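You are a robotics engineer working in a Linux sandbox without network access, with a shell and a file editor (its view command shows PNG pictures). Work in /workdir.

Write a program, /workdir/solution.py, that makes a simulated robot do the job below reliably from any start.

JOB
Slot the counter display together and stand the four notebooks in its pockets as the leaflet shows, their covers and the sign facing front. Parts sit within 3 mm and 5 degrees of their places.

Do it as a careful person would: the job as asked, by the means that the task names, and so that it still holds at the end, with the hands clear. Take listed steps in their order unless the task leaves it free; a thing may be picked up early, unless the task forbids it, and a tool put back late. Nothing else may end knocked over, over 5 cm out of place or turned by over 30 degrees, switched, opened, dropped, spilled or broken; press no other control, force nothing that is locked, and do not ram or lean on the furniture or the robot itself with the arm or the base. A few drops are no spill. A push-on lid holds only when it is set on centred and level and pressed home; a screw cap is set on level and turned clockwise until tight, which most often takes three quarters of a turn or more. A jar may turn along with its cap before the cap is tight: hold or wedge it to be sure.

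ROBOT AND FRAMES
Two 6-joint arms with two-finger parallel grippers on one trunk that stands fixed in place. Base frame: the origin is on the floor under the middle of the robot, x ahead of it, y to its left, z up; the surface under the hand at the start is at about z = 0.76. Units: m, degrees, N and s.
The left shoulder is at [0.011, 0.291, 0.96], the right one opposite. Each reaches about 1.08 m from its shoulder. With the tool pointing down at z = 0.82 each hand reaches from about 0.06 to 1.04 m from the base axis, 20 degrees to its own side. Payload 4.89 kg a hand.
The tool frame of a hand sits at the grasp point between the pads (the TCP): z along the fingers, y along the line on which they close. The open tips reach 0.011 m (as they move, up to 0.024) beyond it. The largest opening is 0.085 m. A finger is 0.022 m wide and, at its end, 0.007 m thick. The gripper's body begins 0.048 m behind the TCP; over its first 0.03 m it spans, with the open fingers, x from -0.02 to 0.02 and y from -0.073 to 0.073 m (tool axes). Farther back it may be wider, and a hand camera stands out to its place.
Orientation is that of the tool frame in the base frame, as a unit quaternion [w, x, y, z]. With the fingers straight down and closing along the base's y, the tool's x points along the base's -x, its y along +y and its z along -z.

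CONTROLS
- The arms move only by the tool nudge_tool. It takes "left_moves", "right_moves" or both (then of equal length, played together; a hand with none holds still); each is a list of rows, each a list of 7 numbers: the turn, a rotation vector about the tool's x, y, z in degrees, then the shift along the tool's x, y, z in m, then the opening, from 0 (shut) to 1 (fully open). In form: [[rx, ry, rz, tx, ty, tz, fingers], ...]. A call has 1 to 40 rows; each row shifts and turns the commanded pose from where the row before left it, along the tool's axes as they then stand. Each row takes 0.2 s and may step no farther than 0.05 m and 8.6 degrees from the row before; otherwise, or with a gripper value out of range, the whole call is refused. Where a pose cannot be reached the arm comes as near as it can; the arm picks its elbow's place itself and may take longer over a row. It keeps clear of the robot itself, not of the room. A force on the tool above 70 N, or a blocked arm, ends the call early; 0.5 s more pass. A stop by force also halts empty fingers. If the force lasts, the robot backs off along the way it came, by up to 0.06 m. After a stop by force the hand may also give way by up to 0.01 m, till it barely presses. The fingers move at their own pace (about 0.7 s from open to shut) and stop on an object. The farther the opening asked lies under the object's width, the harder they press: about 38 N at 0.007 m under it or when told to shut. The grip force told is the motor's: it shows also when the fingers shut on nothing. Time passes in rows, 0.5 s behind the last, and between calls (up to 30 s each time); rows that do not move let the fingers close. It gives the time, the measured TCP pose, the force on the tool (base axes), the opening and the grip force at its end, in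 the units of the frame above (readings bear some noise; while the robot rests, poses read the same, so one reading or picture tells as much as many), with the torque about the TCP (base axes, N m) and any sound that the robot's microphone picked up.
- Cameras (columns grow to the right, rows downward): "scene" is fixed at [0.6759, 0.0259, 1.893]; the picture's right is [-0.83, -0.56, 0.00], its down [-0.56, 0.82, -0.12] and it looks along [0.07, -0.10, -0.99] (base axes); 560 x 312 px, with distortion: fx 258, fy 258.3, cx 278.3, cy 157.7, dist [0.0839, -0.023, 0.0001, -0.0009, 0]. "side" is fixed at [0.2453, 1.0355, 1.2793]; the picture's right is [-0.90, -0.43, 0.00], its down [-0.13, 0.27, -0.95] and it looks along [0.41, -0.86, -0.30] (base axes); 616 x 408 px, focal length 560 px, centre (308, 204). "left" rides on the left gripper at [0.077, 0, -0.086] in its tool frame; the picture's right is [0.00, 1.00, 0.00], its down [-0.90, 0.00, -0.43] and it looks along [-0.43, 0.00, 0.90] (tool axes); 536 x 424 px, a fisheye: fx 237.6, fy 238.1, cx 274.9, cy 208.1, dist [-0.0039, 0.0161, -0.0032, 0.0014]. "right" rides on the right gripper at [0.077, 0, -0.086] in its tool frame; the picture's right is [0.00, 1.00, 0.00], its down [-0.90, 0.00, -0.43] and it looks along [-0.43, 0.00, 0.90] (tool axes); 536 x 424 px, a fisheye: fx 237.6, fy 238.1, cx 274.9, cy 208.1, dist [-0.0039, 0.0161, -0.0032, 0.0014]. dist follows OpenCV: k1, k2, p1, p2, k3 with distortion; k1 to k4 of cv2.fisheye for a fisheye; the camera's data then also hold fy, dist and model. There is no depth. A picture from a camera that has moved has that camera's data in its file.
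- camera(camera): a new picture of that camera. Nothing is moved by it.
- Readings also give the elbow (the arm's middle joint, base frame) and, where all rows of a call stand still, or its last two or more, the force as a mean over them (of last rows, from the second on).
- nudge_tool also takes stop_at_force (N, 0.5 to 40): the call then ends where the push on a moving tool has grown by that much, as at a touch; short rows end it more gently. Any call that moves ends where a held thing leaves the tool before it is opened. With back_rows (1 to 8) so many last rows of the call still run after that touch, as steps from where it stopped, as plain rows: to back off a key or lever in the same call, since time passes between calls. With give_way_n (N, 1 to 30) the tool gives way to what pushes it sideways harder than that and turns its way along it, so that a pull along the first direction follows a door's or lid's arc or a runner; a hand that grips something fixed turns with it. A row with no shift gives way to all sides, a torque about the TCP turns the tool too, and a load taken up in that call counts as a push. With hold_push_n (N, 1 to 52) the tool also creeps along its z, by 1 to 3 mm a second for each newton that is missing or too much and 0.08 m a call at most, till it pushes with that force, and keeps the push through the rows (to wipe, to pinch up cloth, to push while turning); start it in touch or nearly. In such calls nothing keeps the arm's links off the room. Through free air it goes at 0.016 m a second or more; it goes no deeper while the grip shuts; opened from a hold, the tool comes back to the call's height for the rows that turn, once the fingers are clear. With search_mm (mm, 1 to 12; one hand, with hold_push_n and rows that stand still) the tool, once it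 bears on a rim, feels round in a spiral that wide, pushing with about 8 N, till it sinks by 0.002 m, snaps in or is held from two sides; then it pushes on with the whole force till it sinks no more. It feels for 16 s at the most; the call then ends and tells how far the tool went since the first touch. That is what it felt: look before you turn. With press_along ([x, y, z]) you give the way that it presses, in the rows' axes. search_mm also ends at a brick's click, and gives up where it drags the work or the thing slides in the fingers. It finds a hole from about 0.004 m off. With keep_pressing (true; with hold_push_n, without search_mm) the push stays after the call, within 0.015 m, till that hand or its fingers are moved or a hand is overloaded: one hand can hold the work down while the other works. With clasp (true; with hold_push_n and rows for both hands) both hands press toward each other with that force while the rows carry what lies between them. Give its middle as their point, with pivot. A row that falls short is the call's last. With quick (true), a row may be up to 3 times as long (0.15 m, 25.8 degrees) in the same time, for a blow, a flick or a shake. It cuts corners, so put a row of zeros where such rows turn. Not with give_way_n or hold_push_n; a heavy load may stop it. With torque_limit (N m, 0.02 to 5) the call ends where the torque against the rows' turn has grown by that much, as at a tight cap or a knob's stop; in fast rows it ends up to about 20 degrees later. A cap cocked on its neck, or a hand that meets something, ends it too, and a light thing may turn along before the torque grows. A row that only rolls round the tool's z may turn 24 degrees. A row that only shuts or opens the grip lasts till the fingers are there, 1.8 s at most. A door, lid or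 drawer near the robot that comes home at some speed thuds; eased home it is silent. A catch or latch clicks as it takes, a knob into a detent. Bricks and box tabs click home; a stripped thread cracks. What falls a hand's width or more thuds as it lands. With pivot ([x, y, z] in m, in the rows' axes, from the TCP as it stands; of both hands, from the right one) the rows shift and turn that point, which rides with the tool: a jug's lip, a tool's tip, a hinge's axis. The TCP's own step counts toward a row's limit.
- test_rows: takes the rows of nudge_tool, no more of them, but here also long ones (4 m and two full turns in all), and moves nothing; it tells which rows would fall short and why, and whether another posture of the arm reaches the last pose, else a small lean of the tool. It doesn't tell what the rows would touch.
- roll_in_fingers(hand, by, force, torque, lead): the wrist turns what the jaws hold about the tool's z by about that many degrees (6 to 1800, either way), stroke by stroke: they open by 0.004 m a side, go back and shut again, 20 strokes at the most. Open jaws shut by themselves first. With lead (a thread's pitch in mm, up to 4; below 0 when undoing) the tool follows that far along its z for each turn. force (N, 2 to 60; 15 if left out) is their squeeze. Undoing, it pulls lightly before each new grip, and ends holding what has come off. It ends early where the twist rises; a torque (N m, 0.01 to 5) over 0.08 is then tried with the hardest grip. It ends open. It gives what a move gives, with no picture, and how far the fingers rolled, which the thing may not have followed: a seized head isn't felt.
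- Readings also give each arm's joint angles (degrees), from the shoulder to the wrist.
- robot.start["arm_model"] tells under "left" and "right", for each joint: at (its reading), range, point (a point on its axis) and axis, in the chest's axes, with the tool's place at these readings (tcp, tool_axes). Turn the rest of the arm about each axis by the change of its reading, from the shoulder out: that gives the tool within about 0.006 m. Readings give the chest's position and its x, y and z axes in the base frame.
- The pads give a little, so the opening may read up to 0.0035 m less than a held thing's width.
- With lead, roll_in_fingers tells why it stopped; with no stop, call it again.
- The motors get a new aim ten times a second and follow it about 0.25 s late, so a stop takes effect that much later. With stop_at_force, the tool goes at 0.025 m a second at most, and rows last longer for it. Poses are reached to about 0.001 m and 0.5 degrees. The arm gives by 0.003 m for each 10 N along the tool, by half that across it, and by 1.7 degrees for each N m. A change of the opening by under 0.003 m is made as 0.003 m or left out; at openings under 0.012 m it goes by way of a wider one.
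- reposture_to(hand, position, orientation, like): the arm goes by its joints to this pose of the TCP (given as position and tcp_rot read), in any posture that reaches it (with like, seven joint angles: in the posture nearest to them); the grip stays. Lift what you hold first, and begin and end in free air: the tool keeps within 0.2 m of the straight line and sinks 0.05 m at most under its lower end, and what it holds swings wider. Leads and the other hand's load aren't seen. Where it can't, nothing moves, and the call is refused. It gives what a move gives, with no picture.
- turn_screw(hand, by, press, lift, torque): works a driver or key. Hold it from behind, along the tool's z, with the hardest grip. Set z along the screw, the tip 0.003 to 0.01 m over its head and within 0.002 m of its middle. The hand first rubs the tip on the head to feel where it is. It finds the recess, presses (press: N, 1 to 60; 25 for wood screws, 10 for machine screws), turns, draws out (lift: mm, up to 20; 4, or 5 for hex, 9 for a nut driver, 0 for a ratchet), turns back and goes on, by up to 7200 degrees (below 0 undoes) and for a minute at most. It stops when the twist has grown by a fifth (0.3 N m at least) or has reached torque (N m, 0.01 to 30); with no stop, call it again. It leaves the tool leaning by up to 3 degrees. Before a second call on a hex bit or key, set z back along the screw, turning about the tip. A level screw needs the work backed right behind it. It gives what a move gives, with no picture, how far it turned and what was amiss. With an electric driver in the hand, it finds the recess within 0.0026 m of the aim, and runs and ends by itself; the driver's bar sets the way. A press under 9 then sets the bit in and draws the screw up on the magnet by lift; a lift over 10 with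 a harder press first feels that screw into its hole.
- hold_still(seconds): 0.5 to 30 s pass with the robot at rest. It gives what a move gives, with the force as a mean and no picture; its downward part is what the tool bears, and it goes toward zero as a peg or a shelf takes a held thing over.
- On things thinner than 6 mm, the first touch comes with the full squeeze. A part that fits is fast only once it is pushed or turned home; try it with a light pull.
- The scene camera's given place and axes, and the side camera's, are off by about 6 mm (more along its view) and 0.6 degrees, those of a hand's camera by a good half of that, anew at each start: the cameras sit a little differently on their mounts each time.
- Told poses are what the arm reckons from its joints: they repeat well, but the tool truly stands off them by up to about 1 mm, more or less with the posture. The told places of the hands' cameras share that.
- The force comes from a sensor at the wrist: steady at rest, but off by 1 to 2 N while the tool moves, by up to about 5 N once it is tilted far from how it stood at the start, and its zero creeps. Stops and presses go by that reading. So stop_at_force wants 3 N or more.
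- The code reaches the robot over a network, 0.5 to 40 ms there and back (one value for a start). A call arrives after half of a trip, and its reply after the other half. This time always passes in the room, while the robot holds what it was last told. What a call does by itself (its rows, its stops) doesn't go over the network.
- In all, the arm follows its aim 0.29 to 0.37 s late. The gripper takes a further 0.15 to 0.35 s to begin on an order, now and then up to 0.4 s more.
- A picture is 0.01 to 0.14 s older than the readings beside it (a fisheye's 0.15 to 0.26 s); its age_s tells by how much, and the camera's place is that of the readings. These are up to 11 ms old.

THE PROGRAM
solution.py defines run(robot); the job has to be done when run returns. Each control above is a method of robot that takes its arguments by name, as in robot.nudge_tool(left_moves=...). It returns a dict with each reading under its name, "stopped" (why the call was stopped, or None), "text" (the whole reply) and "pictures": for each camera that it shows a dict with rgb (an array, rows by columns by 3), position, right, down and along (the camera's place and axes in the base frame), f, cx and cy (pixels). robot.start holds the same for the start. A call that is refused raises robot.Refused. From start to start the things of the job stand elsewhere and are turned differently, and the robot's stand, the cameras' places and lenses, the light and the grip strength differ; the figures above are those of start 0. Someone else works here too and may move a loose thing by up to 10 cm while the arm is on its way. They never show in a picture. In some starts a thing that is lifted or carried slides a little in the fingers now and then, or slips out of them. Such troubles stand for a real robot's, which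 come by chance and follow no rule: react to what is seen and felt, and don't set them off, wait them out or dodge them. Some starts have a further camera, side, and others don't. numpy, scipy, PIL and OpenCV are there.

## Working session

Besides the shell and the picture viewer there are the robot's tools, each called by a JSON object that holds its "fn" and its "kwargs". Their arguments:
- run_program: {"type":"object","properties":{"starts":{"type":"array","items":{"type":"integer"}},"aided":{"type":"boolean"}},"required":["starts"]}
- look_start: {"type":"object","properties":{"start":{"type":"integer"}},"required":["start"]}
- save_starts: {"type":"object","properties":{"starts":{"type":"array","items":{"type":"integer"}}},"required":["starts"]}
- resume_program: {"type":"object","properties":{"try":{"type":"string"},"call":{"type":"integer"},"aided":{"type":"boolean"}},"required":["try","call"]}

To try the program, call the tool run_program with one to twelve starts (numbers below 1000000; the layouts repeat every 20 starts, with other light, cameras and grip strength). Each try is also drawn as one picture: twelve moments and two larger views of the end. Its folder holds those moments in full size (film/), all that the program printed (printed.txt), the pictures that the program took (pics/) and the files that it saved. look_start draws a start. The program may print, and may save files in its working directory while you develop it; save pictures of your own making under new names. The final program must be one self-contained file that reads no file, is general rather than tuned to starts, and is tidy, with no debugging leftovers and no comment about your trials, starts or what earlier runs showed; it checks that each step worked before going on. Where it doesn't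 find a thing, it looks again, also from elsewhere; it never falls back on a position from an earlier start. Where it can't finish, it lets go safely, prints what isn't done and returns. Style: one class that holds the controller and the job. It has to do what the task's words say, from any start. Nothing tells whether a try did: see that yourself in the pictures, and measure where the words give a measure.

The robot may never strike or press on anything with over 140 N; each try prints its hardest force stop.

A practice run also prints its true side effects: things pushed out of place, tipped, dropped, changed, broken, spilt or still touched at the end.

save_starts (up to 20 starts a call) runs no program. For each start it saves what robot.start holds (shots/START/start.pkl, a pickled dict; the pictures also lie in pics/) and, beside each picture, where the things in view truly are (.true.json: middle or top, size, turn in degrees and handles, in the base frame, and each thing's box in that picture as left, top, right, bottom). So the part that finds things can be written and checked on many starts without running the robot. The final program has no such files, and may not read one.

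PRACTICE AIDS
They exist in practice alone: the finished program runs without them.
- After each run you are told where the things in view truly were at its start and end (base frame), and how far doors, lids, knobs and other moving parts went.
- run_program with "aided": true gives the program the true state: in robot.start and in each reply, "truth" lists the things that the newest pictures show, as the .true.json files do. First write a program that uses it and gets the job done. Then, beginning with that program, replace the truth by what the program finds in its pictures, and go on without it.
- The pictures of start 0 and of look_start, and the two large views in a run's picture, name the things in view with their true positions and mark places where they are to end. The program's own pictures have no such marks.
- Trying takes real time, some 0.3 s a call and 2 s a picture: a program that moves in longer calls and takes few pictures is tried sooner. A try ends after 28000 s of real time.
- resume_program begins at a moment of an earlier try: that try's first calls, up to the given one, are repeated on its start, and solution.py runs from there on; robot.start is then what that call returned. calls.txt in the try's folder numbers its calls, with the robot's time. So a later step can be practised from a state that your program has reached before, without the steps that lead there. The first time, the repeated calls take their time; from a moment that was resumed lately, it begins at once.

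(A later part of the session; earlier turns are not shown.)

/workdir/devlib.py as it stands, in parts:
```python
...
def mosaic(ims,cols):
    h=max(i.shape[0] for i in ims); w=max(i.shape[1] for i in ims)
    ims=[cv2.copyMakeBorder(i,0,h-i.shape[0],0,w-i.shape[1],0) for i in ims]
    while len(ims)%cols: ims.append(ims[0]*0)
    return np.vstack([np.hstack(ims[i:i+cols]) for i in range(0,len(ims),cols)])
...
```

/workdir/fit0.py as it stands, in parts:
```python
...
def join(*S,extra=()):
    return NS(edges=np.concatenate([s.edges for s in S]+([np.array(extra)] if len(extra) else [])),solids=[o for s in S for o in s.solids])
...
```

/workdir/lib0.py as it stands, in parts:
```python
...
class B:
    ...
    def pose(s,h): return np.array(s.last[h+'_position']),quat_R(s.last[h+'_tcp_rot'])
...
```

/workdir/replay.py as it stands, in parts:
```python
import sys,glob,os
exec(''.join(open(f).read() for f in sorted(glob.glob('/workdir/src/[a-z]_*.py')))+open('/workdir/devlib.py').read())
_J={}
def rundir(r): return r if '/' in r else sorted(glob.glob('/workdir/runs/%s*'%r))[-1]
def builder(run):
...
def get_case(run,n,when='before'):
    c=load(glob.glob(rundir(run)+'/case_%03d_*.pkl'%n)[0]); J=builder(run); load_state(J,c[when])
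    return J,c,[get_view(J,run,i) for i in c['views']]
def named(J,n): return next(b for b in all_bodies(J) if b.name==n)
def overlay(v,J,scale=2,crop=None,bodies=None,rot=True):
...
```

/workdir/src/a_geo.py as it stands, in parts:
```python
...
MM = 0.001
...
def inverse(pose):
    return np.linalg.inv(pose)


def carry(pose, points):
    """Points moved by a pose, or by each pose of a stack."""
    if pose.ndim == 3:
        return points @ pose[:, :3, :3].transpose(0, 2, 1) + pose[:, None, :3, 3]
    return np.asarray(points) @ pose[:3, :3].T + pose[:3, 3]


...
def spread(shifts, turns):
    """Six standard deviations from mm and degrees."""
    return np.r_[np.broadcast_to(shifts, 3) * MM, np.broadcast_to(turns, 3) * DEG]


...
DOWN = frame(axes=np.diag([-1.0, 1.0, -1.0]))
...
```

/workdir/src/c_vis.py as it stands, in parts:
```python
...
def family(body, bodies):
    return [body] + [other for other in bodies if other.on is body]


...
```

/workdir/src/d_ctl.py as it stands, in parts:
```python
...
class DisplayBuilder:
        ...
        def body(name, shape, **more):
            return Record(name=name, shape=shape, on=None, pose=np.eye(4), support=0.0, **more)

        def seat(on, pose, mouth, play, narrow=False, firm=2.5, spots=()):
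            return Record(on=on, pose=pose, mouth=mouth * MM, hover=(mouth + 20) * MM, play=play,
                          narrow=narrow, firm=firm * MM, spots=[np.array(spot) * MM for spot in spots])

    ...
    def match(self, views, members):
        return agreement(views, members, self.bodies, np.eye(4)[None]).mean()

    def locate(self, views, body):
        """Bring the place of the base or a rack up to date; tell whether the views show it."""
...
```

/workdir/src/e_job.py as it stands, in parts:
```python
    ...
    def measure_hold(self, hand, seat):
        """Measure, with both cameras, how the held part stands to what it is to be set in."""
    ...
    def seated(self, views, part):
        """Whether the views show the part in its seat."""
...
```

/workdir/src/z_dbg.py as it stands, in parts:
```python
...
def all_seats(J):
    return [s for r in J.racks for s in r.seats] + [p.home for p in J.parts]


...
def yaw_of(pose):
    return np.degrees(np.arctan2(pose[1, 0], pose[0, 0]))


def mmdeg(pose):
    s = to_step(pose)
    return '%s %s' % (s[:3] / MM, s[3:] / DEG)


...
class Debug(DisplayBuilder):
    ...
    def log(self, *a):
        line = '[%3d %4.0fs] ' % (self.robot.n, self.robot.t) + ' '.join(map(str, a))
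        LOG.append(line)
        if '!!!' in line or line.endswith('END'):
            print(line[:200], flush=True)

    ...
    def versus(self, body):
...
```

View /workdir/v/o.png

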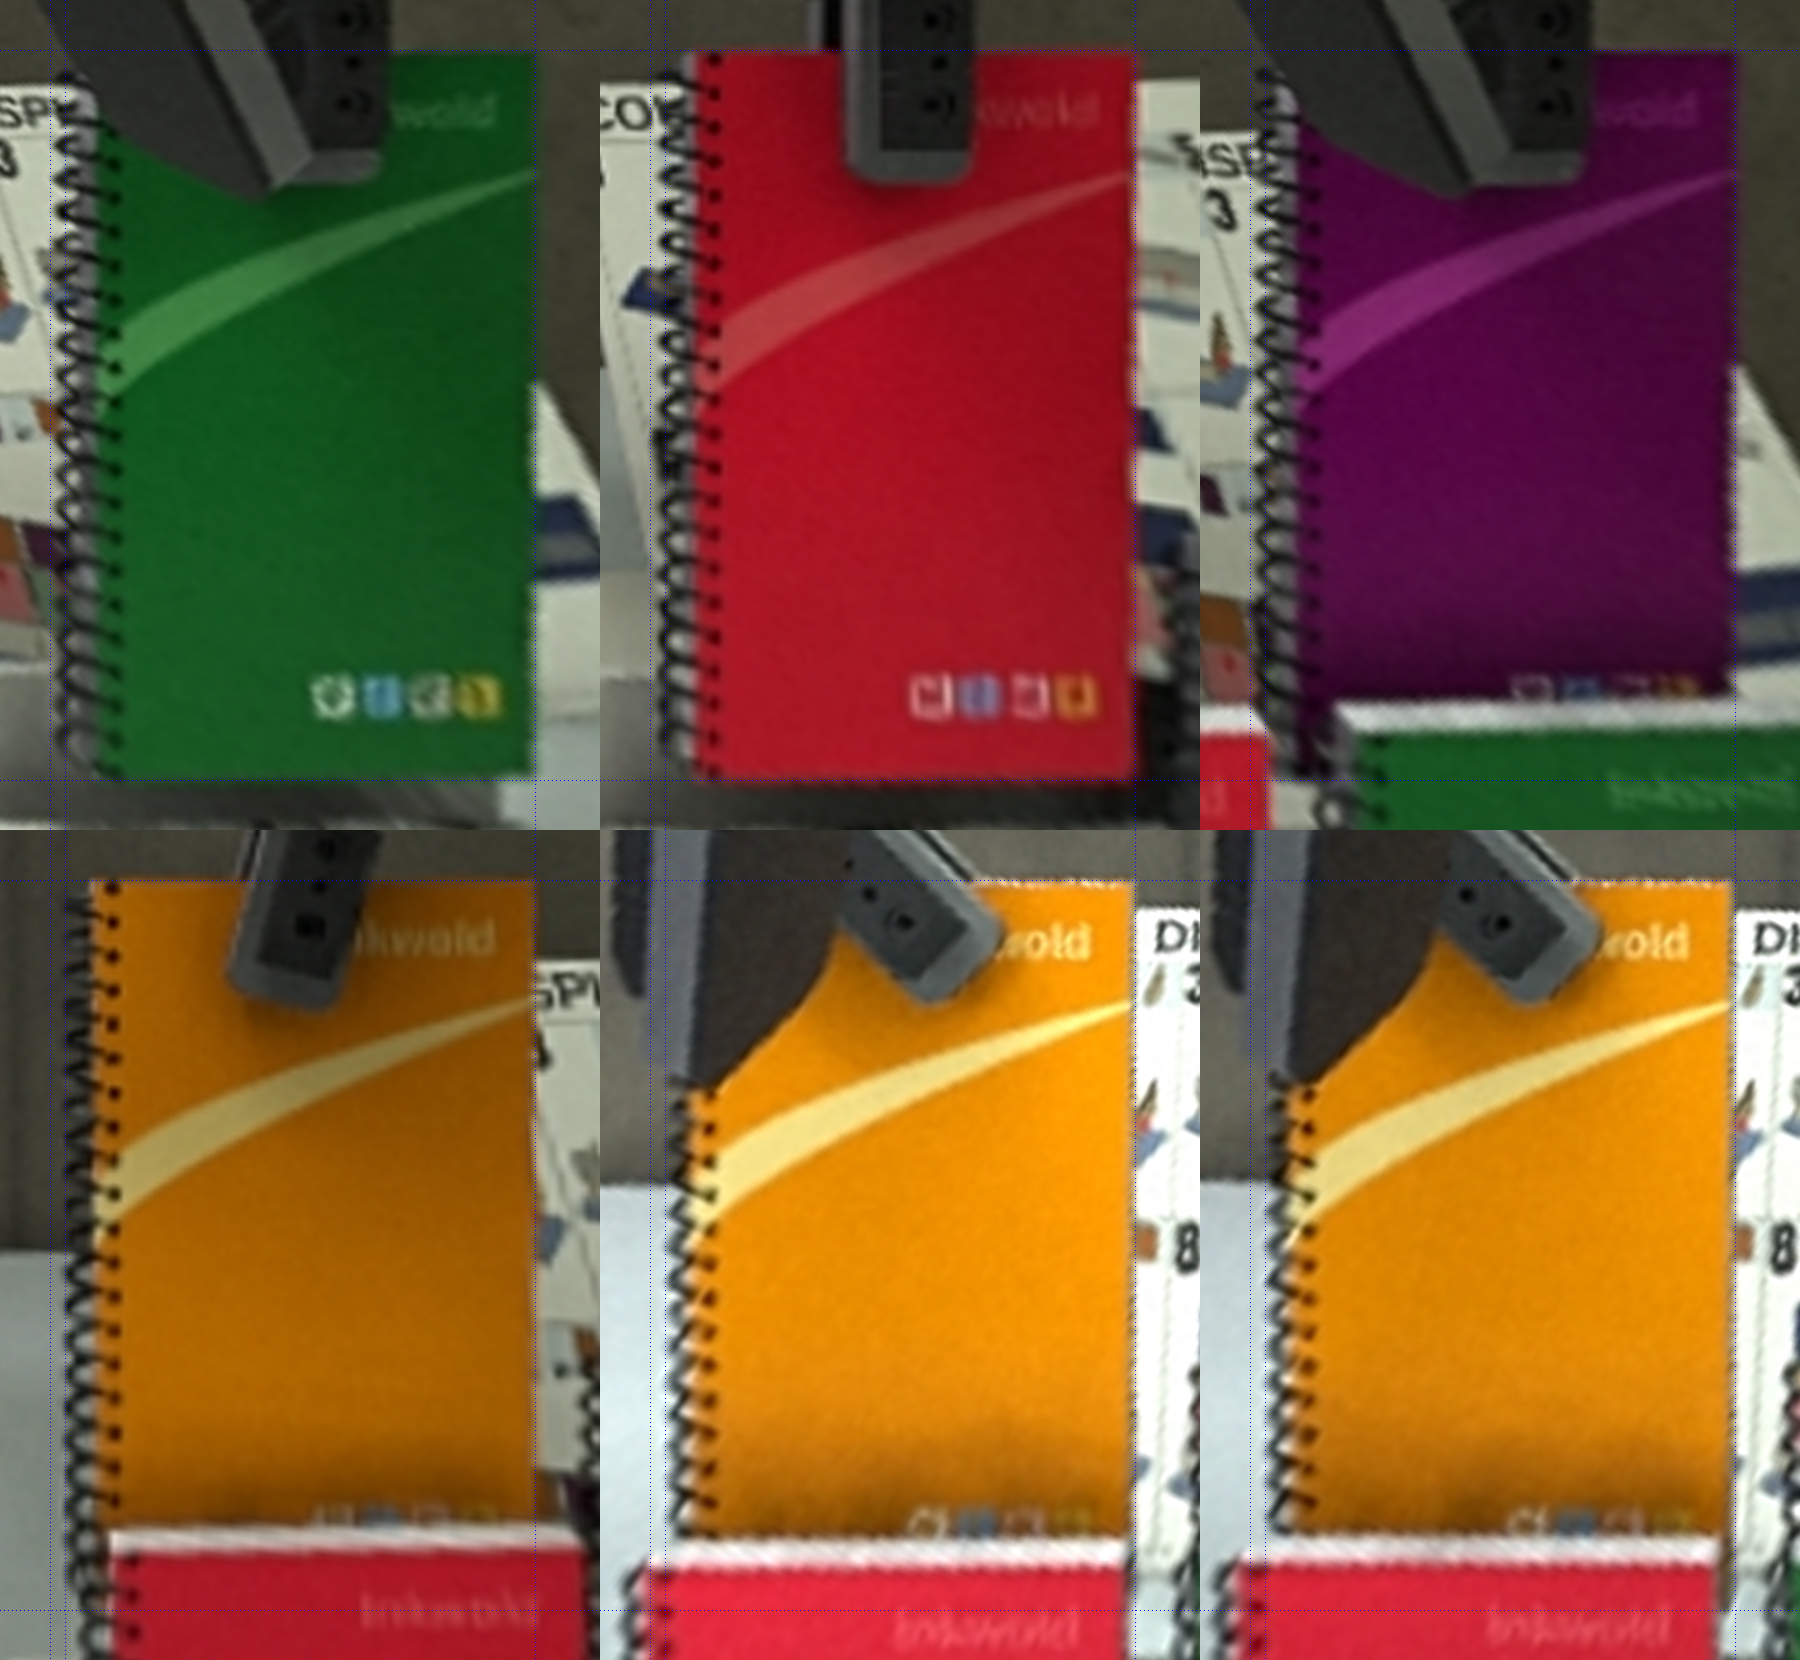

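```bash
cd /workdir && sed -n '/MOVE sign/,$p' runs/013_start0/log.txt | grep -v final | cut -c1-150 | head -36; (python3 t_plan.py 0 1 2 3 4 5 6 7 8 9 > /tmp/p1.txt & python3 t_plan.py 10 11 12 13 14 15 16 17 18 19 > /tmp/p2.txt; wait); cat /tmp/p1.txt /tmp/p2.txt
```

```text
[410  981s] === MOVE sign to base left x -110 z -67 lean 45 flip 0 cost 0.99
[415  998s] locate panel rack True agree [0.88 0.7 ] sup [0.65 0.77] moved [-6.    0.25  0.38] [ 0.13 -0.12  0.16] vs truth [-3.22  5.72 -0.9 ] yaw -0
[418 1005s] locate panel rack True agree [0.89 0.73] sup [0.72 0.87] moved [-0.07  0.09  0.26] [-0.01 -0.03 -0.03] vs truth [-3.17  5.84 -0.65] yaw -0
[426 1026s] hold sign vs seat [ -3.91   1.69 100.73] [0.12 3.15 0.08] | in hand [-3.39 -0.36  0.6 ] [-0.08  3.44 -0.01] | holder [-1.8  -0.48  0.1 ] [
[429 1029s] hold sign vs seat [-3.6  -0.22 82.  ] [ 0.16  0.92 -0.03] | in hand [-3.1  -0.25  0.09] [0.06 0.7  0.04] | holder [-0.45  0.15  0.23] [-0.
[432 1031s] hold sign vs seat [-3.62 -0.41 83.16] [-0.04  1.   -0.03] | in hand [-3.44 -0.33 -0.14] [-0.06  1.03 -0.11] | holder [ 0.3   0.15 -0.02] [
[435 1033s] hold sign vs seat [-3.64  0.04 82.77] [ 0.06  1.   -0.01] | in hand [-2.79  0.02  0.06] [ 0.03  0.83 -0.03] | holder [-0.04  0.18  0.02] [
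[438 1035s] hold sign vs seat [-3.73 -0.16 83.18] [-0.05  1.21 -0.05] | in hand [-4.15  0.02 -0.25] [-0.12  1.28  0.04] | holder [ 0.12  0.14 -0.04] [
[441 1037s] hold sign vs seat [-3.79  0.03 82.9 ] [0.06 1.   0.07] | in hand [-2.54 -0.18  0.07] [-0.03  0.89  0.02] | holder [ 0.04 -0.33 -0.06] [ 0.
[442 1039s] !!! FAIL RuntimeError('the sign does not come over its place')
[442 1039s] === MOVE sign to base right x 70 z -27 lean -45 flip 0 cost 0.86
[447 1045s] hold sign vs seat [-3.54 -0.08 99.9 ] [-0.05  2.09 -0.01] | in hand [-2.98  0.05  0.13] [-0.09  2.04  0.02] | holder [-0.1  -0.52  0.14] [
[450 1048s] hold sign vs seat [-8.61 -0.55 90.59] [-0.12  6.3   0.06] | in hand [-8.11 -0.11  7.4 ] [0.03 6.19 0.08] | holder [-0.18  0.3  -0.21] [ 0.
[453 1052s] hold sign vs seat [ 2.68 -0.23 98.78] [-0.18 -0.23  0.06] | in hand [ 2.15  0.2  -0.75] [-0.07 -0.28 -0.05] | holder [0.16 0.16 0.27] [-0.
[456 1054s] hold sign vs seat [ 9.96 -0.3  90.44] [-0.14 -3.79  0.04] | in hand [ 8.8  -0.25  6.96] [ 0.07 -3.56 -0.02] | holder [-0.17  0.19  0.02] [
[459 1058s] hold sign vs seat [ -3.82  -0.52 100.57] [-0.11  2.83  0.02] | in hand [-3.36 -0.15  0.63] [-0.04  2.79 -0.05] | holder [-0.06 -0.12 -0.16
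[462 1060s] hold sign vs seat [-3.82 -0.05 82.99] [ 0.05  1.46 -0.04] | in hand [-3.65  0.32  0.06] [-0.08  1.47  0.03] | holder [ 0.28  0.16 -0.05] [
[463 1062s] !!! FAIL RuntimeError('the sign does not come over its place')
[463 1062s] === MOVE sign to base right x 70 z -27 lean -45 flip 0 cost 1.08
[466 1064s] hold sign vs seat [ -3.57  -0.19 100.59] [0.07 1.64 0.07] | in hand [-2.76 -0.05  0.49] [0.01 1.62 0.12] | holder [-0.04 -0.26  0.29] [-0.
[469 1067s] hold sign vs seat [-4.07 -0.1  83.22] [-0.06  1.79  0.05] | in hand [-4.19  0.06  0.62] [ 0.01  1.65 -0.08] | holder [-0.03  0.34 -0.11] [
[472 1069s] hold sign vs seat [12.23 -0.18 90.46] [ 0.04 -4.73  0.14] | in hand [11.88  0.    6.19] [-0.09 -4.46  0.07] | holder [-0.06 -0.01 -0.5 ] [
[475 1072s] hold sign vs seat [  8.21   0.54 101.25] [-0.11 -4.02  0.21] | in hand [8.15 0.1  1.35] [-0.07 -3.73  0.05] | holder [-0.02 -0.15  0.37] [
[478 1075s] hold sign vs seat [ -3.74  -0.61 101.65] [ 0.06  2.27 -0.24] | in hand [-4.72  0.19  1.57] [ 0.16  2.33 -0.12] | holder [0.19 0.3  0.25] [
[481 1078s] hold sign vs seat [-3.44 -0.68 84.11] [-0.04  0.65 -0.3 ] | in hand [-2.89  0.    0.65] [ 0.01  0.69 -0.02] | holder [-0.04 -0.16 -0.17] [
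[482 1080s] !!! FAIL RuntimeError('the sign does not come over its place')
[482 1080s] === MOVE sign to base right x 70 z -23 lean -45 flip 0 cost 1.06
[488 1088s] hold sign vs seat [ -3.28   0.31 100.29] [-0.03  0.63  0.31] | in hand [-3.56  0.16  0.11] [-0.04  0.87  0.11] | holder [ 0.   -0.06  0.08
[491 1091s] hold sign vs seat [-4.03 -0.24 83.05] [ 0.14  2.39 -0.2 ] | in hand [-3.79 -0.86  0.12] [ 0.01  2.1  -0.12] | holder [-0.25  0.13 -0.38] [
[494 1093s] hold sign vs seat [-4.21 -0.39 82.37] [ 0.13  2.28 -0.22] | in hand [-3.81  0.33 -0.21] [-0.01  2.29  0.08] | holder [ 0.06 -0.2   0.3 ] [
[497 1095s] hold sign vs seat [-3.56 -0.84 82.72] [ 0.02  1.16 -0.22] | in hand [-3.22  0.14  0.17] [-0.    1.02  0.01] | holder [ 0.27 -0.01 -0.03] [
[500 1097s] hold sign vs seat [ 6.75  0.91 85.11] [-0.07 -0.15  0.22] | in hand [6.91 0.3  1.87] [-0.02 -0.03  0.14] | holder [-0.21  0.06  0.02] [-0.
[503 1099s] hold sign vs seat [11.01  0.23 83.  ] [ 0.03 -6.85  0.22] | in hand [11.52 -0.03 -0.36] [-0.03 -6.9  -0.1 ] | holder [ 0.15 -0.24 -0.07] [
[504 1103s] !!! FAIL RuntimeError('the sign does not come over its place')
[504 1103s] Traceback (most recent call last):
  File "solution.py", line 1633, in guarded
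0 [ 0.85 -0.08]  R12,-7/15 c0.3| R6,-11/0 c0.2| R6,-15/0 c0.1| L-30,0/15 c0.6| L10,3/30 c1.1| L-110,3/45 c1.8| R0,0/0f c0.1| R0,-7/-15f c0.3| R0,0/-15 c0.5| R0,0/-30 c0.6| L-100,-60/45 c1.0| calls 212 rows 2641 ease 14 14s
1 [ 0.75 -0.03]  R12,-7/0 c0.1| R12,-7/0 c0.1| R6,-15/0 c0.1| L20,0/0 c0.3| L20,3/0 c0.7| [sign L0,-47/0f c0.3] L0,3/0 c0.6| R0,-7/0f c0.1| R0,0/0f c0.1| R0,0/0f c0.2| R0,0/0f c0.3| L-20,-36/15 c0.3| calls 228 rows 2754 ease 11 16s
2 [ 0.8  -0.08]  R6,-11/0 c0.2| R12,-7/0 c0.1| R6,-15/0 c0.1| L-20,0/0 c0.3| L-50,3/0 c0.8| [sign L0,-47/0 c0.1] L-30,3/15 c1.0| R0,0/0f c0.1| R0,0/0f c0.1| R0,0/0f c0.3| R0,0/-15f c0.5| R10,-11/-30f c0.6| calls 228 rows 2772 ease 20 15s
3 [0.75 0.02]  R12,-7/15 c0.3| R12,-7/0 c0.1| R6,-15/0 c0.1| L20,0/0 c0.4| L20,3/0 c0.7| [sign L0,-47/0f c0.3] L0,3/0 c0.6| R0,0/0 c0.1| R0,-11/0f c0.1| R0,0/0 c0.3| R12,0/0f c0.8| L0,-15/15f c0.2| calls 228 rows 2894 ease 10 19s
4 [0.8  0.07]  L12,-7/0 c0.3| R12,-7/15 c0.3| R6,-15/0 c0.1| L-20,0/0f c0.4| L-20,3/0f c0.7| [sign L0,-47/0f c0.2] L0,3/0f c0.6| R0,-7/-15f c0.2| R0,-4/-30f c0.3| R0,0/-30f c0.6| R0,0/-45 c0.8| L0,-19/30f c0.3| calls 231 rows 2919 ease 13 19s
5 [ 0.8  -0.03]  R12,-7/15 c0.3| R12,-7/0 c0.1| R6,-15/0 c0.1| L20,0/0 c0.3| L-20,3/0 c0.6| [sign L0,0/0 c0.0] L-50,3/0 c0.8| R0,0/0 c0.1| R0,-11/0 c0.6| R0,0/0 c0.3| [orange notebook R0,-23/45 c1.0] R0,0/-30 c0.6| L0,-4/45f c0.6| calls 243 rows 2911 ease 22 19s
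6 [0.75 0.02]  R12,-7/15 c0.3| R12,-7/0 c0.1| R6,-15/0 c0.1| L20,0/0 c0.3| L20,3/0 c0.7| [sign L0,0/0 c0.1] L0,3/0 c0.6| R0,-7/0f c0.1| R0,-11/0f c0.1| R0,0/0f c0.3| R0,0/-15f c0.5| L0,-7/15 c0.2| calls 228 rows 2667 ease 10 16s
7 [0.7  0.12]  R12,-7/15 c0.3| R12,-7/0 c0.1| R6,-15/0 c0.1| L20,0/0 c0.4| L20,3/0 c0.7| [sign L0,-47/0f c0.1] L0,3/0 c0.6| R0,0/0f c0.1| R0,-4/-15f c0.2| R0,0/0f c0.2| R0,0/-30f c0.6| L0,0/0f c0.1| calls 229 rows 2799 ease 12 19s
8 [0.85 0.12]  L0,-19/15 c0.6| R0,-19/30 c0.4| R6,-15/15 c0.2| L20,0/0 c0.3| L20,3/0 c0.6| [sign L0,0/0 c0.1] L-10,3/0 c0.6| R0,-7/-30f c0.5| R6,-4/-45 c1.0| R0,0/-45f c0.7| [orange notebook R0,0/0f c0.1] L0,0/45 c0.9| L0,-4/45f c0.6| calls 245 rows 3039 ease 15 17s
9 [ 0.75 -0.03]  R12,-7/0 c0.1| R12,-7/0 c0.1| R6,-15/0 c0.1| L20,0/0 c0.3| L20,3/0 c0.6| [sign L0,0/0 c0.0] L0,3/0 c0.6| R0,0/0f c0.1| R0,0/0f c0.1| R0,0/0f c0.3| R0,0/0f c0.3| L-20,-36/15 c0.3| calls 228 rows 2614 ease 12 15s
10 [0.8  0.02]  R0,-19/15 c0.4| R6,-11/0 c0.2| R6,-15/0 c0.1| L20,0/0 c0.3| L20,3/0 c0.6| [sign L0,0/0 c0.0] L0,3/0 c0.6| R0,0/0 c0.1| R0,-7/-15f c0.3| R0,0/-15 c0.5| R0,0/-30 c0.6| L-20,-19/30 c0.4| calls 228 rows 2729 ease 16 17s
11 [ 0.75 -0.03]  R12,-7/0 c0.1| R12,-7/0 c0.1| R6,-15/0 c0.1| L20,0/0 c0.3| L20,3/0 c0.6| [sign L0,0/0 c0.0] L0,3/0 c0.6| R0,0/0 c0.1| R0,0/0f c0.1| R0,0/0 c0.3| R0,0/0f c0.3| L-20,-36/15 c0.3| calls 229 rows 2757 ease 13 19s
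12 [0.75 0.07]  R12,-7/15 c0.3| R12,-7/0 c0.1| R12,-7/0 c0.1| L20,0/0 c0.4| L20,3/0 c0.7| [sign L0,-47/0f c0.3] L0,3/0 c0.6| R0,0/0f c0.1| R0,-4/-15f c0.2| R0,0/0f c0.3| R0,0/-30f c0.6| L0,-36/0 c0.1| calls 227 rows 2812 ease 22 20s
13 [0.7  0.12]  R12,-7/15 c0.3| R12,-7/0 c0.1| R6,-15/0 c0.1| L20,0/0 c0.3| L20,3/0 c0.7| [sign L0,0/0 c0.1] L0,3/0 c0.6| R0,0/0f c0.1| R0,-4/-15f c0.2| R0,0/0f c0.2| R0,0/-15f c0.6| L0,0/0 c0.1| calls 228 rows 2687 ease 25 17s
14 [0.75 0.02]  R0,-19/30 c0.4| R12,-7/0 c0.1| R6,-15/0 c0.1| L-20,0/0f c0.4| L-20,3/0f c0.7| [sign L0,-47/0f c0.2] L0,3/0f c0.6| R0,0/0f c0.1| R0,-11/0f c0.1| R0,0/0f c0.2| R0,0/-15f c0.5| L0,-36/15f c0.2| calls 228 rows 2805 ease 15 18s
15 [0.75 0.02]  R0,-15/45 c0.5| R12,-7/0 c0.1| R6,-15/0 c0.1| L-20,0/0f c0.4| L20,3/0 c0.7| [sign L0,-47/0f c0.2] L0,3/0 c0.6| R0,0/0f c0.1| R0,-11/0f c0.1| R0,0/0f c0.3| R0,0/-15f c0.5| L0,-11/15f c0.2| calls 228 rows 2808 ease 9 19s
16 [0.85 0.07]  R0,-19/45 c0.4| R0,-19/30 c0.4| R6,-15/15 c0.2| L20,0/0 c0.3| L-20,3/0 c0.7| [sign L0,-47/0 c0.1] L-60,3/0 c0.9| R0,-4/-30 c0.4| R0,-4/-45 c0.6| R0,0/-45 c0.7| R-30,0/-45 c2.0| L0,-4/45f c0.8| calls 227 rows 2788 ease 10 17s
17 [0.7  0.12]  R12,-7/15 c0.3| R12,-7/0 c0.1| R12,-7/0 c0.2| L-20,0/0f c0.4| L-20,3/0f c0.7| [sign L0,-47/0f c0.2] L0,3/0f c0.6| R0,0/0f c0.0| R0,-4/-15f c0.2| R0,0/0f c0.2| R0,0/-15f c0.6| L0,0/0f c0.1| calls 228 rows 2797 ease 25 19s
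18 [0.8  0.02]  R0,-19/15 c0.4| R6,-11/0 c0.2| R6,-15/0 c0.1| L20,0/0 c0.3| L20,3/0 c0.7| [sign L0,0/0 c0.1] L0,3/0 c0.6| R0,-7/0f c0.1| R0,-7/-15f c0.2| R0,0/-15f c0.5| R0,0/-30f c0.6| L-10,-19/30f c0.4| calls 227 rows 2750 ease 21 16s
19 [ 0.8  -0.03]  R12,-7/15 c0.3| R12,-7/0 c0.1| R6,-15/0 c0.1| L20,0/0 c0.3| L-20,3/0 c0.7| [sign L0,0/0 c0.3] L-50,3/0 c0.8| R0,0/0 c0.1| R0,-4/-15 c0.2| R0,0/0 c0.3| R0,0/-30 c0.6| L0,-4/45f c0.5| calls 228 rows 2767 ease 13 17s
```

```bash
cd /workdir && grep "hold sign" runs/013_start0/log.txt | sed 's/.*case//' | tr '\n' ' '; cat > /tmp/q.py <<'EOF'
import sys
exec(open('/workdir/replay.py').read().split("if __name__")[0])
import re
for l in open('/workdir/runs/013_start0/log.txt'):
    if 'hold sign' in l:
        n=int(l.split()[-1]); J,c,V=get_case('013_start0',n,'after'); h=J.held[c['hand']]
        T=[t for t in V[1].truth if 'sign' in t['name']]
        D=Debug.__new__(Debug); D.robot=Record(truth=V[1].truth)
        print(n,mmdeg(h.grasp@inverse(DOWN)),mmdeg(inverse(h.pose)@inverse(DOWN)),D.versus(h.part))
EOF
python3 /tmp/q.py
```

```text
 79  80  81  82  83  84  85  86  87  88  89  90  91  92  93  94  95  96  97  98  99  100  101  102 79 [-110.    0.  157.] [  0. -45.   0.] [-115.8     0.12  149.72] [  0.08 -48.44  -0.02] vs truth [-0.53  3.12 -0.9 ] yaw -0.1 tilt 0
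80 [-110.    0.  157.] [  0. -45.   0.] [-114.52    0.61  148.25] [  0.01 -49.14  -0.04] vs truth [-0.94  5.45 -1.24] yaw -0.2 tilt 3
81 [-110.    0.  157.] [  0. -45.   0.] [-113.73    0.57  146.37] [  0.11 -50.17   0.04] vs truth [-0.42  6.46 -1.11] yaw -0.2 tilt 4
82 [-110.    0.  157.] [  0. -45.   0.] [-113.04    0.58  144.69] [  0.09 -50.99   0.09] vs truth [-1.25  7.53 -1.48] yaw -0.2 tilt 5
83 [-110.    0.  157.] [  0. -45.   0.] [-112.11    0.32  142.47] [  0.19 -52.28  -0.  ] vs truth [-1.08  9.43 -2.12] yaw -0.2 tilt 6
84 [-110.    0.  157.] [  0. -45.   0.] [-111.76    0.45  140.69] [  0.21 -53.16  -0.03] vs truth [-1.08  9.53 -1.44] yaw -0.1 tilt 7
85 [-110.    0.  157.] [  0. -45.   0.] [-113.71    0.22  136.61] [  0.29 -55.2   -0.09] vs truth [-0.99  8.71 -2.38] yaw -0.2 tilt 8
86 [-110.    0.  157.] [  0. -45.   0.] [-118.91    0.54  117.07] [  0.23 -61.39  -0.13] vs truth [-0.65  4.75  4.52] yaw -0.1 tilt 10
87 [-110.    0.  157.] [  0. -45.   0.] [-120.48    0.1   118.41] [  0.32 -61.11  -0.12] vs truth [-0.89  3.51  3.62] yaw -0.1 tilt 16
88 [-110.    0.  157.] [  0. -45.   0.] [-122.11    0.45  119.26] [  0.26 -57.55  -0.07] vs truth [-0.35  1.41 10.07] yaw -0.1 tilt 16
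89 [-110.    0.  157.] [  0. -45.   0.] [-124.39    0.39  112.71] [  0.33 -60.34  -0.04] vs truth [-0.62 -1.01 10.15] yaw -0.1 tilt 12
90 [-110.    0.  157.] [  0. -45.   0.] [-123.59   -0.01  109.52] [  0.38 -61.81  -0.1 ] vs truth [-0.18 -0.12 10.62] yaw -0.2 tilt 15
91 [-110.    0.  157.] [  0. -45.   0.] [-123.86    0.31  105.56] [  0.31 -63.43  -0.2 ] vs truth [-0.36 -0.01 11.49] yaw -0.1 tilt 17
92 [-110.    0.  157.] [  0. -45.   0.] [-122.64    0.11  101.45] [  0.35 -65.08  -0.12] vs truth [-0.17  1.56 12.02] yaw -0.1 tilt 18
93 [-110.    0.  157.] [  0. -45.   0.] [-126.7     0.11  105.43] [  0.38 -60.62  -0.25] vs truth [-0.5  -1.92 17.42] yaw -0.0 tilt 20
94 [-110.    0.  157.] [  0. -45.   0.] [-127.8     0.    112.62] [  0.4  -56.89  -0.34] vs truth [ 0.64 -3.62 18.66] yaw 0.1 tilt 16
95 [-110.    0.  157.] [  0. -45.   0.] [-127.5    -0.14  105.94] [  0.33 -59.23  -0.15] vs truth [ 0.34 -4.56 19.51] yaw 0.6 tilt 12
96 [-110.    0.  157.] [  0. -45.   0.] [-125.87   -0.16  103.8 ] [  0.33 -59.92  -0.12] vs truth [-0.76 -2.77 20.92] yaw -0.5 tilt 14
97 [-110.    0.  157.] [  0. -45.   0.] [-123.87   -0.16  101.82] [  0.31 -60.78  -0.24] vs truth [ 0.41 -0.21 21.15] yaw 0.1 tilt 15
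98 [-110.    0.  157.] [  0. -45.   0.] [-123.73    0.46   97.24] [  0.37 -62.88  -0.12] vs truth [-0.97 -0.47 21.45] yaw -0.4 tilt 15
99 [-110.    0.  157.] [  0. -45.   0.] [-123.72    0.27   92.58] [  0.34 -65.17  -0.19] vs truth [-0.97 -0.45 21.07] yaw -0.4 tilt 17
100 [-110.    0.  157.] [  0. -45.   0.] [-122.13    0.15   90.24] [  0.34 -66.19  -0.2 ] vs truth [-0.94  2.1  20.47] yaw -0.4 tilt 20
101 [-110.    0.  157.] [  0. -45.   0.] [-128.99    0.13   88.45] [  0.27 -66.16  -0.33] vs truth [ 0.74 -4.58 22.87] yaw 0.0 tilt 21
102 [-110.    0.  157.] [  0. -45.   0.] [-128.82   -0.11  105.03] [  0.33 -59.26  -0.27] vs truth [ 0.07 -2.86 21.9 ] yaw 0.1 tilt 21
```

```bash
cd /workdir && python3 replay.py 013_start0 79 82
```

```text
(no output)
```

View /workdir/v/o.png

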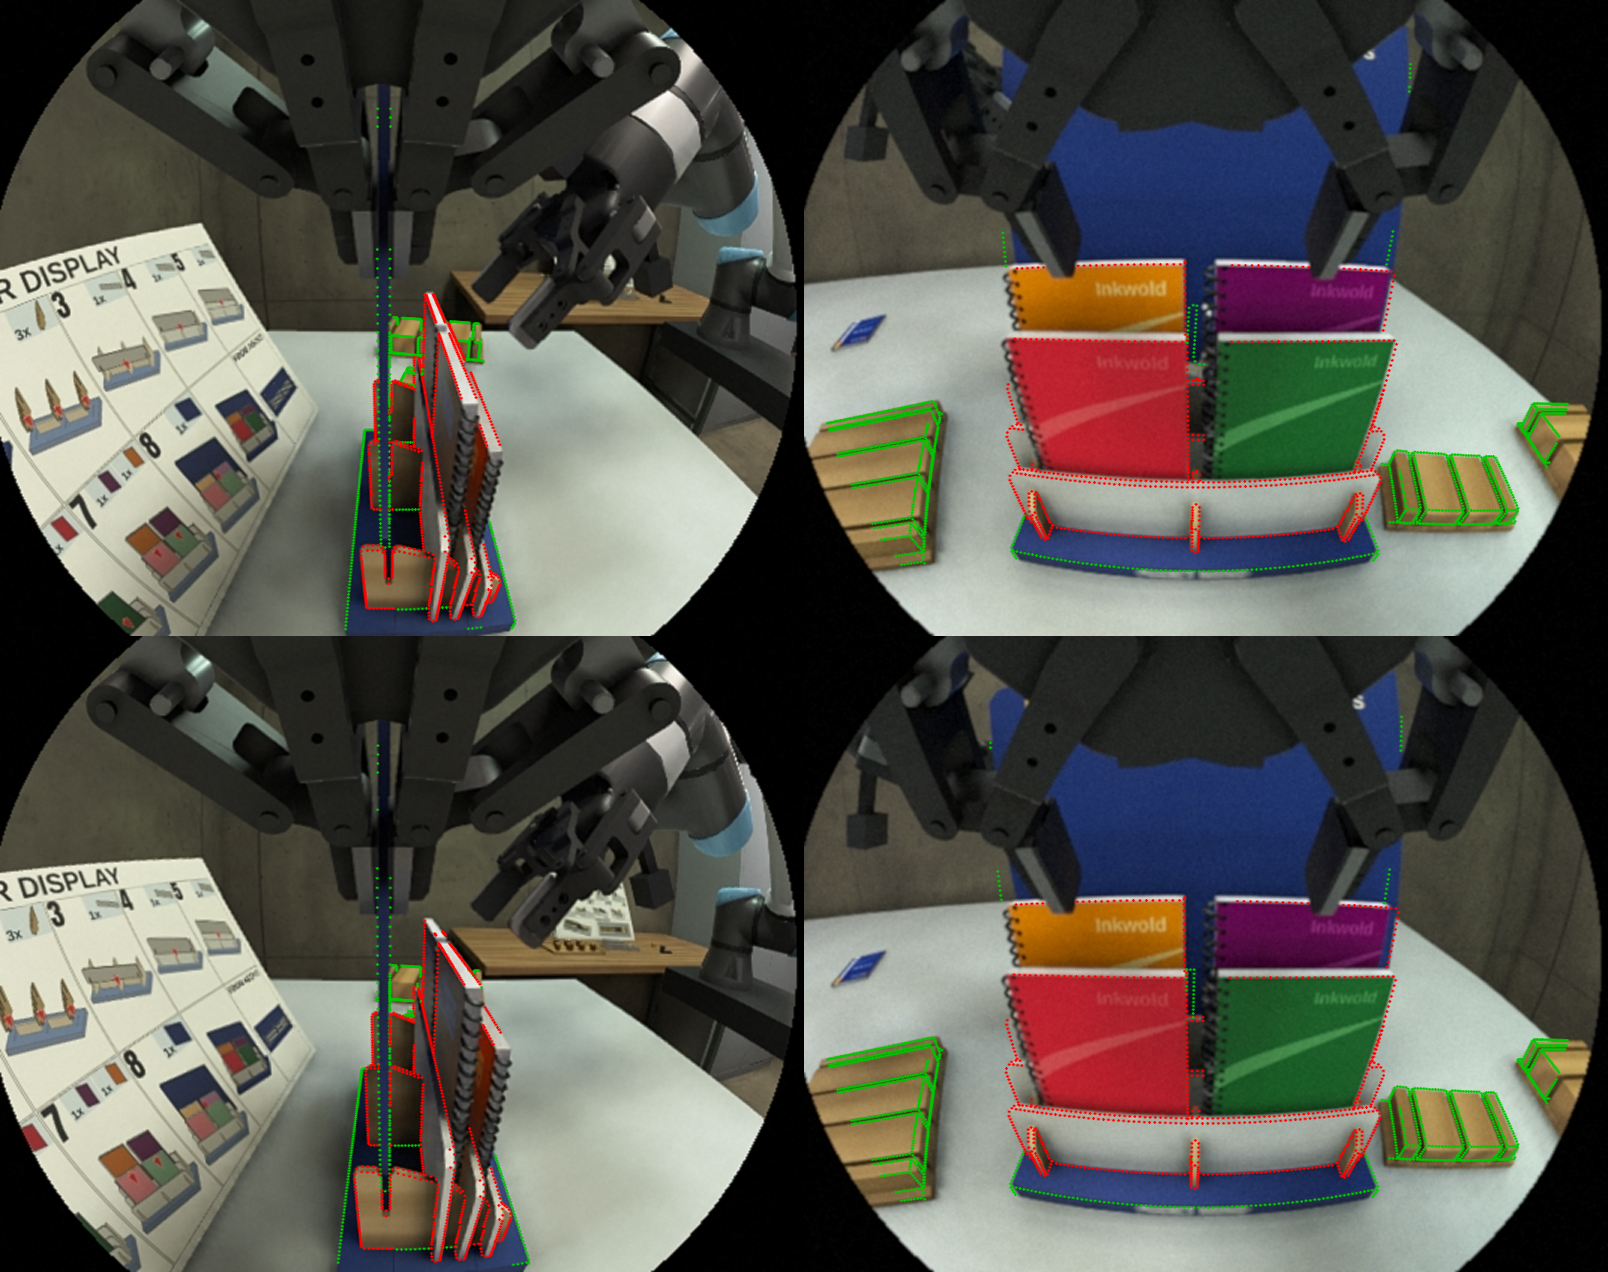

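```bash
cd /workdir && python3 - <<'EOF'
exec(open('/workdir/replay.py').read().split("if __name__")[0])
ims=[]
for n,w in ((77,'before'),(77,'after'),(78,'after')):
    J,c,V=get_case('013_start0',n,w); ims.append(overlay(V[0],J,2.2))
cv2.imwrite('v/o.png',mosaic([i[150:,300:900] for i in ims],3))
EOF
```

```text
(no output)
```

View /workdir/v/o.png

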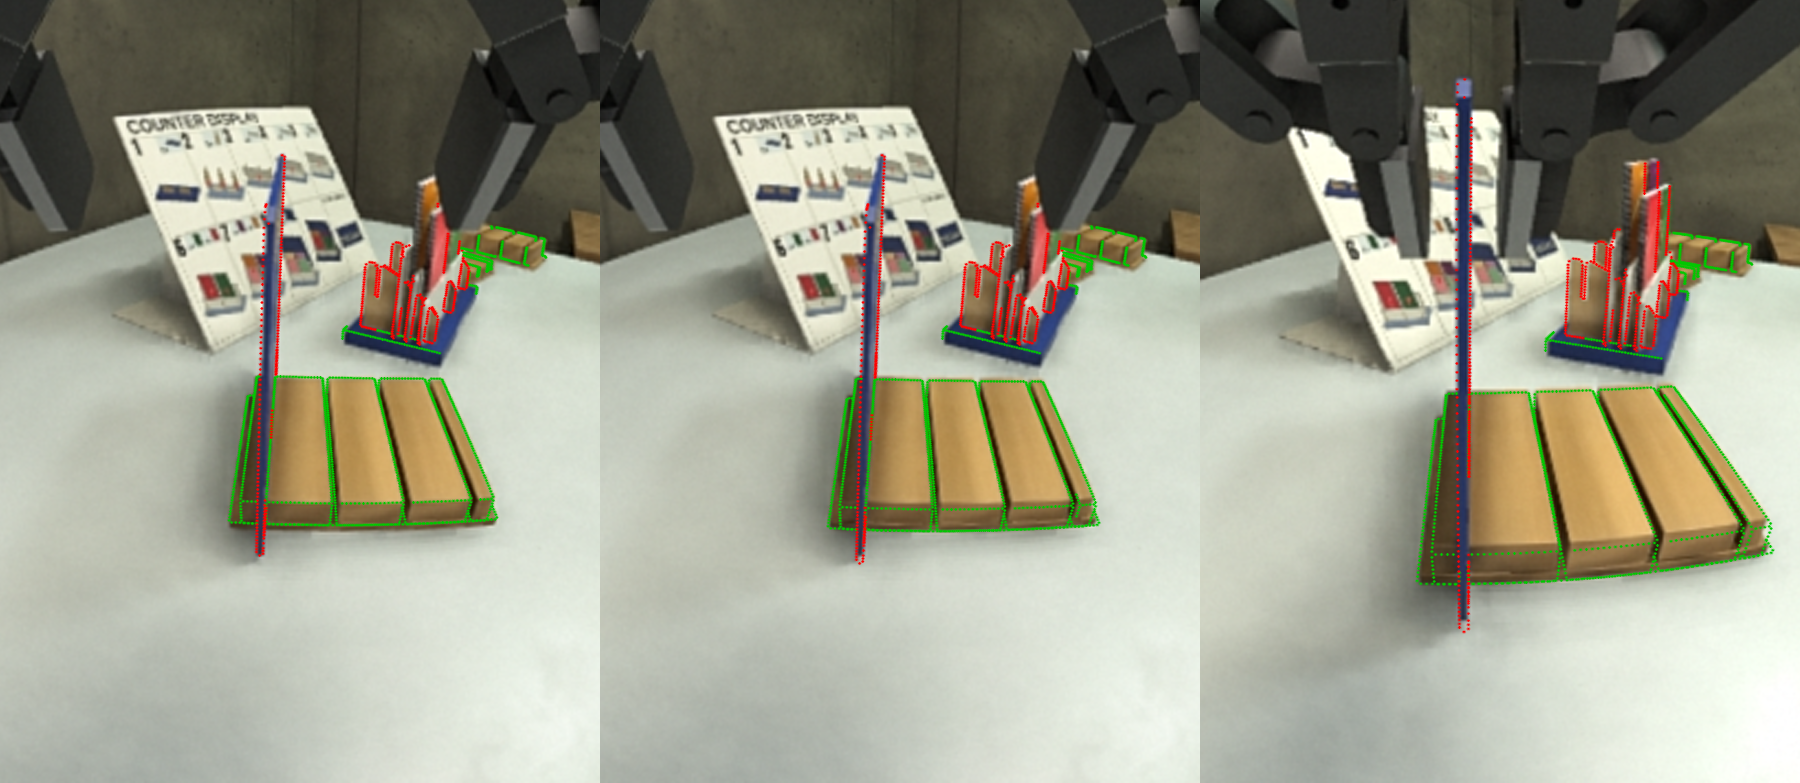

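```bash
cd /workdir && cat > bench.py <<'EOF'
import sys,time
a=sys.argv[1:]; sys.argv=sys.argv[:1]
src=''.join(open(f).read() for f in sorted(__import__('glob').glob('/workdir/src/[a-z]_*.py')))
kind=a[0]; runs=a[1].split(',')
for pair in a[2:]:
    x,y=pair.split('=>'); assert x in src,x; src=src.replace(x,y)
rep=open('/workdir/replay.py').read().split("if __name__")[0].split('\n',2)[2]
import glob,os
exec(src+open('/workdir/devlib.py').read()+rep)
def err(body,truth):
    key=body.name.replace('rack','holder').split()
    c=carry(body.pose,(body.shape.low+body.shape.high)/2)
    T=[t for t in truth or [] if key[-1] in t['name'] and (key[0] in t['name'] or key[-1]=='cheek') and ('holder' in t['name'])==('holder' in key)]
    if not T: return None
    t=min(T,key=lambda t:np.linalg.norm(c-t['centre']))
    return np.r_[(c-t['centre'])@body.pose[:3,:3]/MM,(yaw_of(body.pose)-t['yaw']+45)%90-45]
rows=[]
for run in [os.path.basename(r) for p in runs for r in sorted(glob.glob('/workdir/runs/%s*'%p))]:
  for f in sorted(glob.glob('/workdir/runs/%s/case_*_%s.pkl'%(run,kind))):
    n=int(os.path.basename(f)[5:8]); J,c,V=get_case(run,n)
    if not V: continue
    if kind=='locate':
        b=named(J,c['body']); r=J.locate(V,b); e=err(b,V[-1].truth); extra='match %.2f'%J.match(V,family(b,J.bodies))
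    elif kind=='seated':
        b=named(J,c['body']); r=J.seated(V,b); e=err(b,V[-1].truth); extra='sup %.2f %s doubt %s'%(b.support,mmdeg(inverse(b.seat.on.pose@b.seat.pose)@b.pose),b.doubt/spread(1,1))
    else:
        h=c['hand']; it=iter(V); J.look=lambda hand: next(it); seat=all_seats(J)[c['seat']]; b=J.held[h].part
        try: J.measure_hold(h,seat); r=True
        except Exception as ex: r=False
        del J.look; e=err(b,V[-1].truth); extra='sup %.2f doubt %s'%(b.support,(b.doubt/spread(1,1))[[0,2,4]])
    if e is not None: rows.append(e)
    if os.environ.get('V') or not r or (e is not None and np.abs(e[:2]).max()>2.5): print(run,n,b.name,r,e,extra,flush=True)
R=np.array(rows); print(len(R),'mean',R.mean(0),'rms',np.sqrt((R**2).mean(0)),'max',np.abs(R).max(0))
EOF
(python3 bench.py locate 013 > /tmp/b1.txt & python3 bench.py locate 013 "& (points[:, 2] > TABLE + 5 * MM)=>" > /tmp/b2.txt; wait); cat /tmp/b1.txt /tmp/b2.txt
```

```text
013_start0 10 cheek rack True [-2.73  0.22 -1.6  -0.32] match 0.76
013_start0 20 cheek rack True [ 2.73  0.54 -1.59 -0.62] match 0.78
013_start0 40 base True [ 3.28  0.14 -0.91  0.48] match 0.76
013_start0 77 panel rack True [-6.56 -0.19 -0.89 -0.32] match 0.79
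013_start0 78 panel rack True [-6.64 -0.1  -0.63 -0.34] match 0.81
013_start2 9 cheek rack True [-4.21  0.17 -2.07 -0.87] match 0.69
013_start8 48 notebook rack True [ 3.42 -1.53 -0.11 -0.33] match 0.75
89 mean [-0.27 -0.12 -1.02 -0.19] rms [1.58 0.74 1.16 0.34] max [6.64 1.98 2.22 0.87]
013_start0 21 cheek rack True [ 2.56  0.54 -1.01 -0.61] match 0.80
013_start0 40 base True [ 2.75 -0.05 -0.68  0.11] match 0.77
013_start5 10 cheek rack True [-2.93 -1.06 -0.54 -0.03] match 0.75
013_start5 15 cheek rack True [-3.68 -1.1  -1.07 -0.46] match 0.75
89 mean [-0.41 -0.09 -1.18 -0.17] rms [1.11 0.69 1.3  0.33] max [3.68 1.76 2.48 0.61]
```

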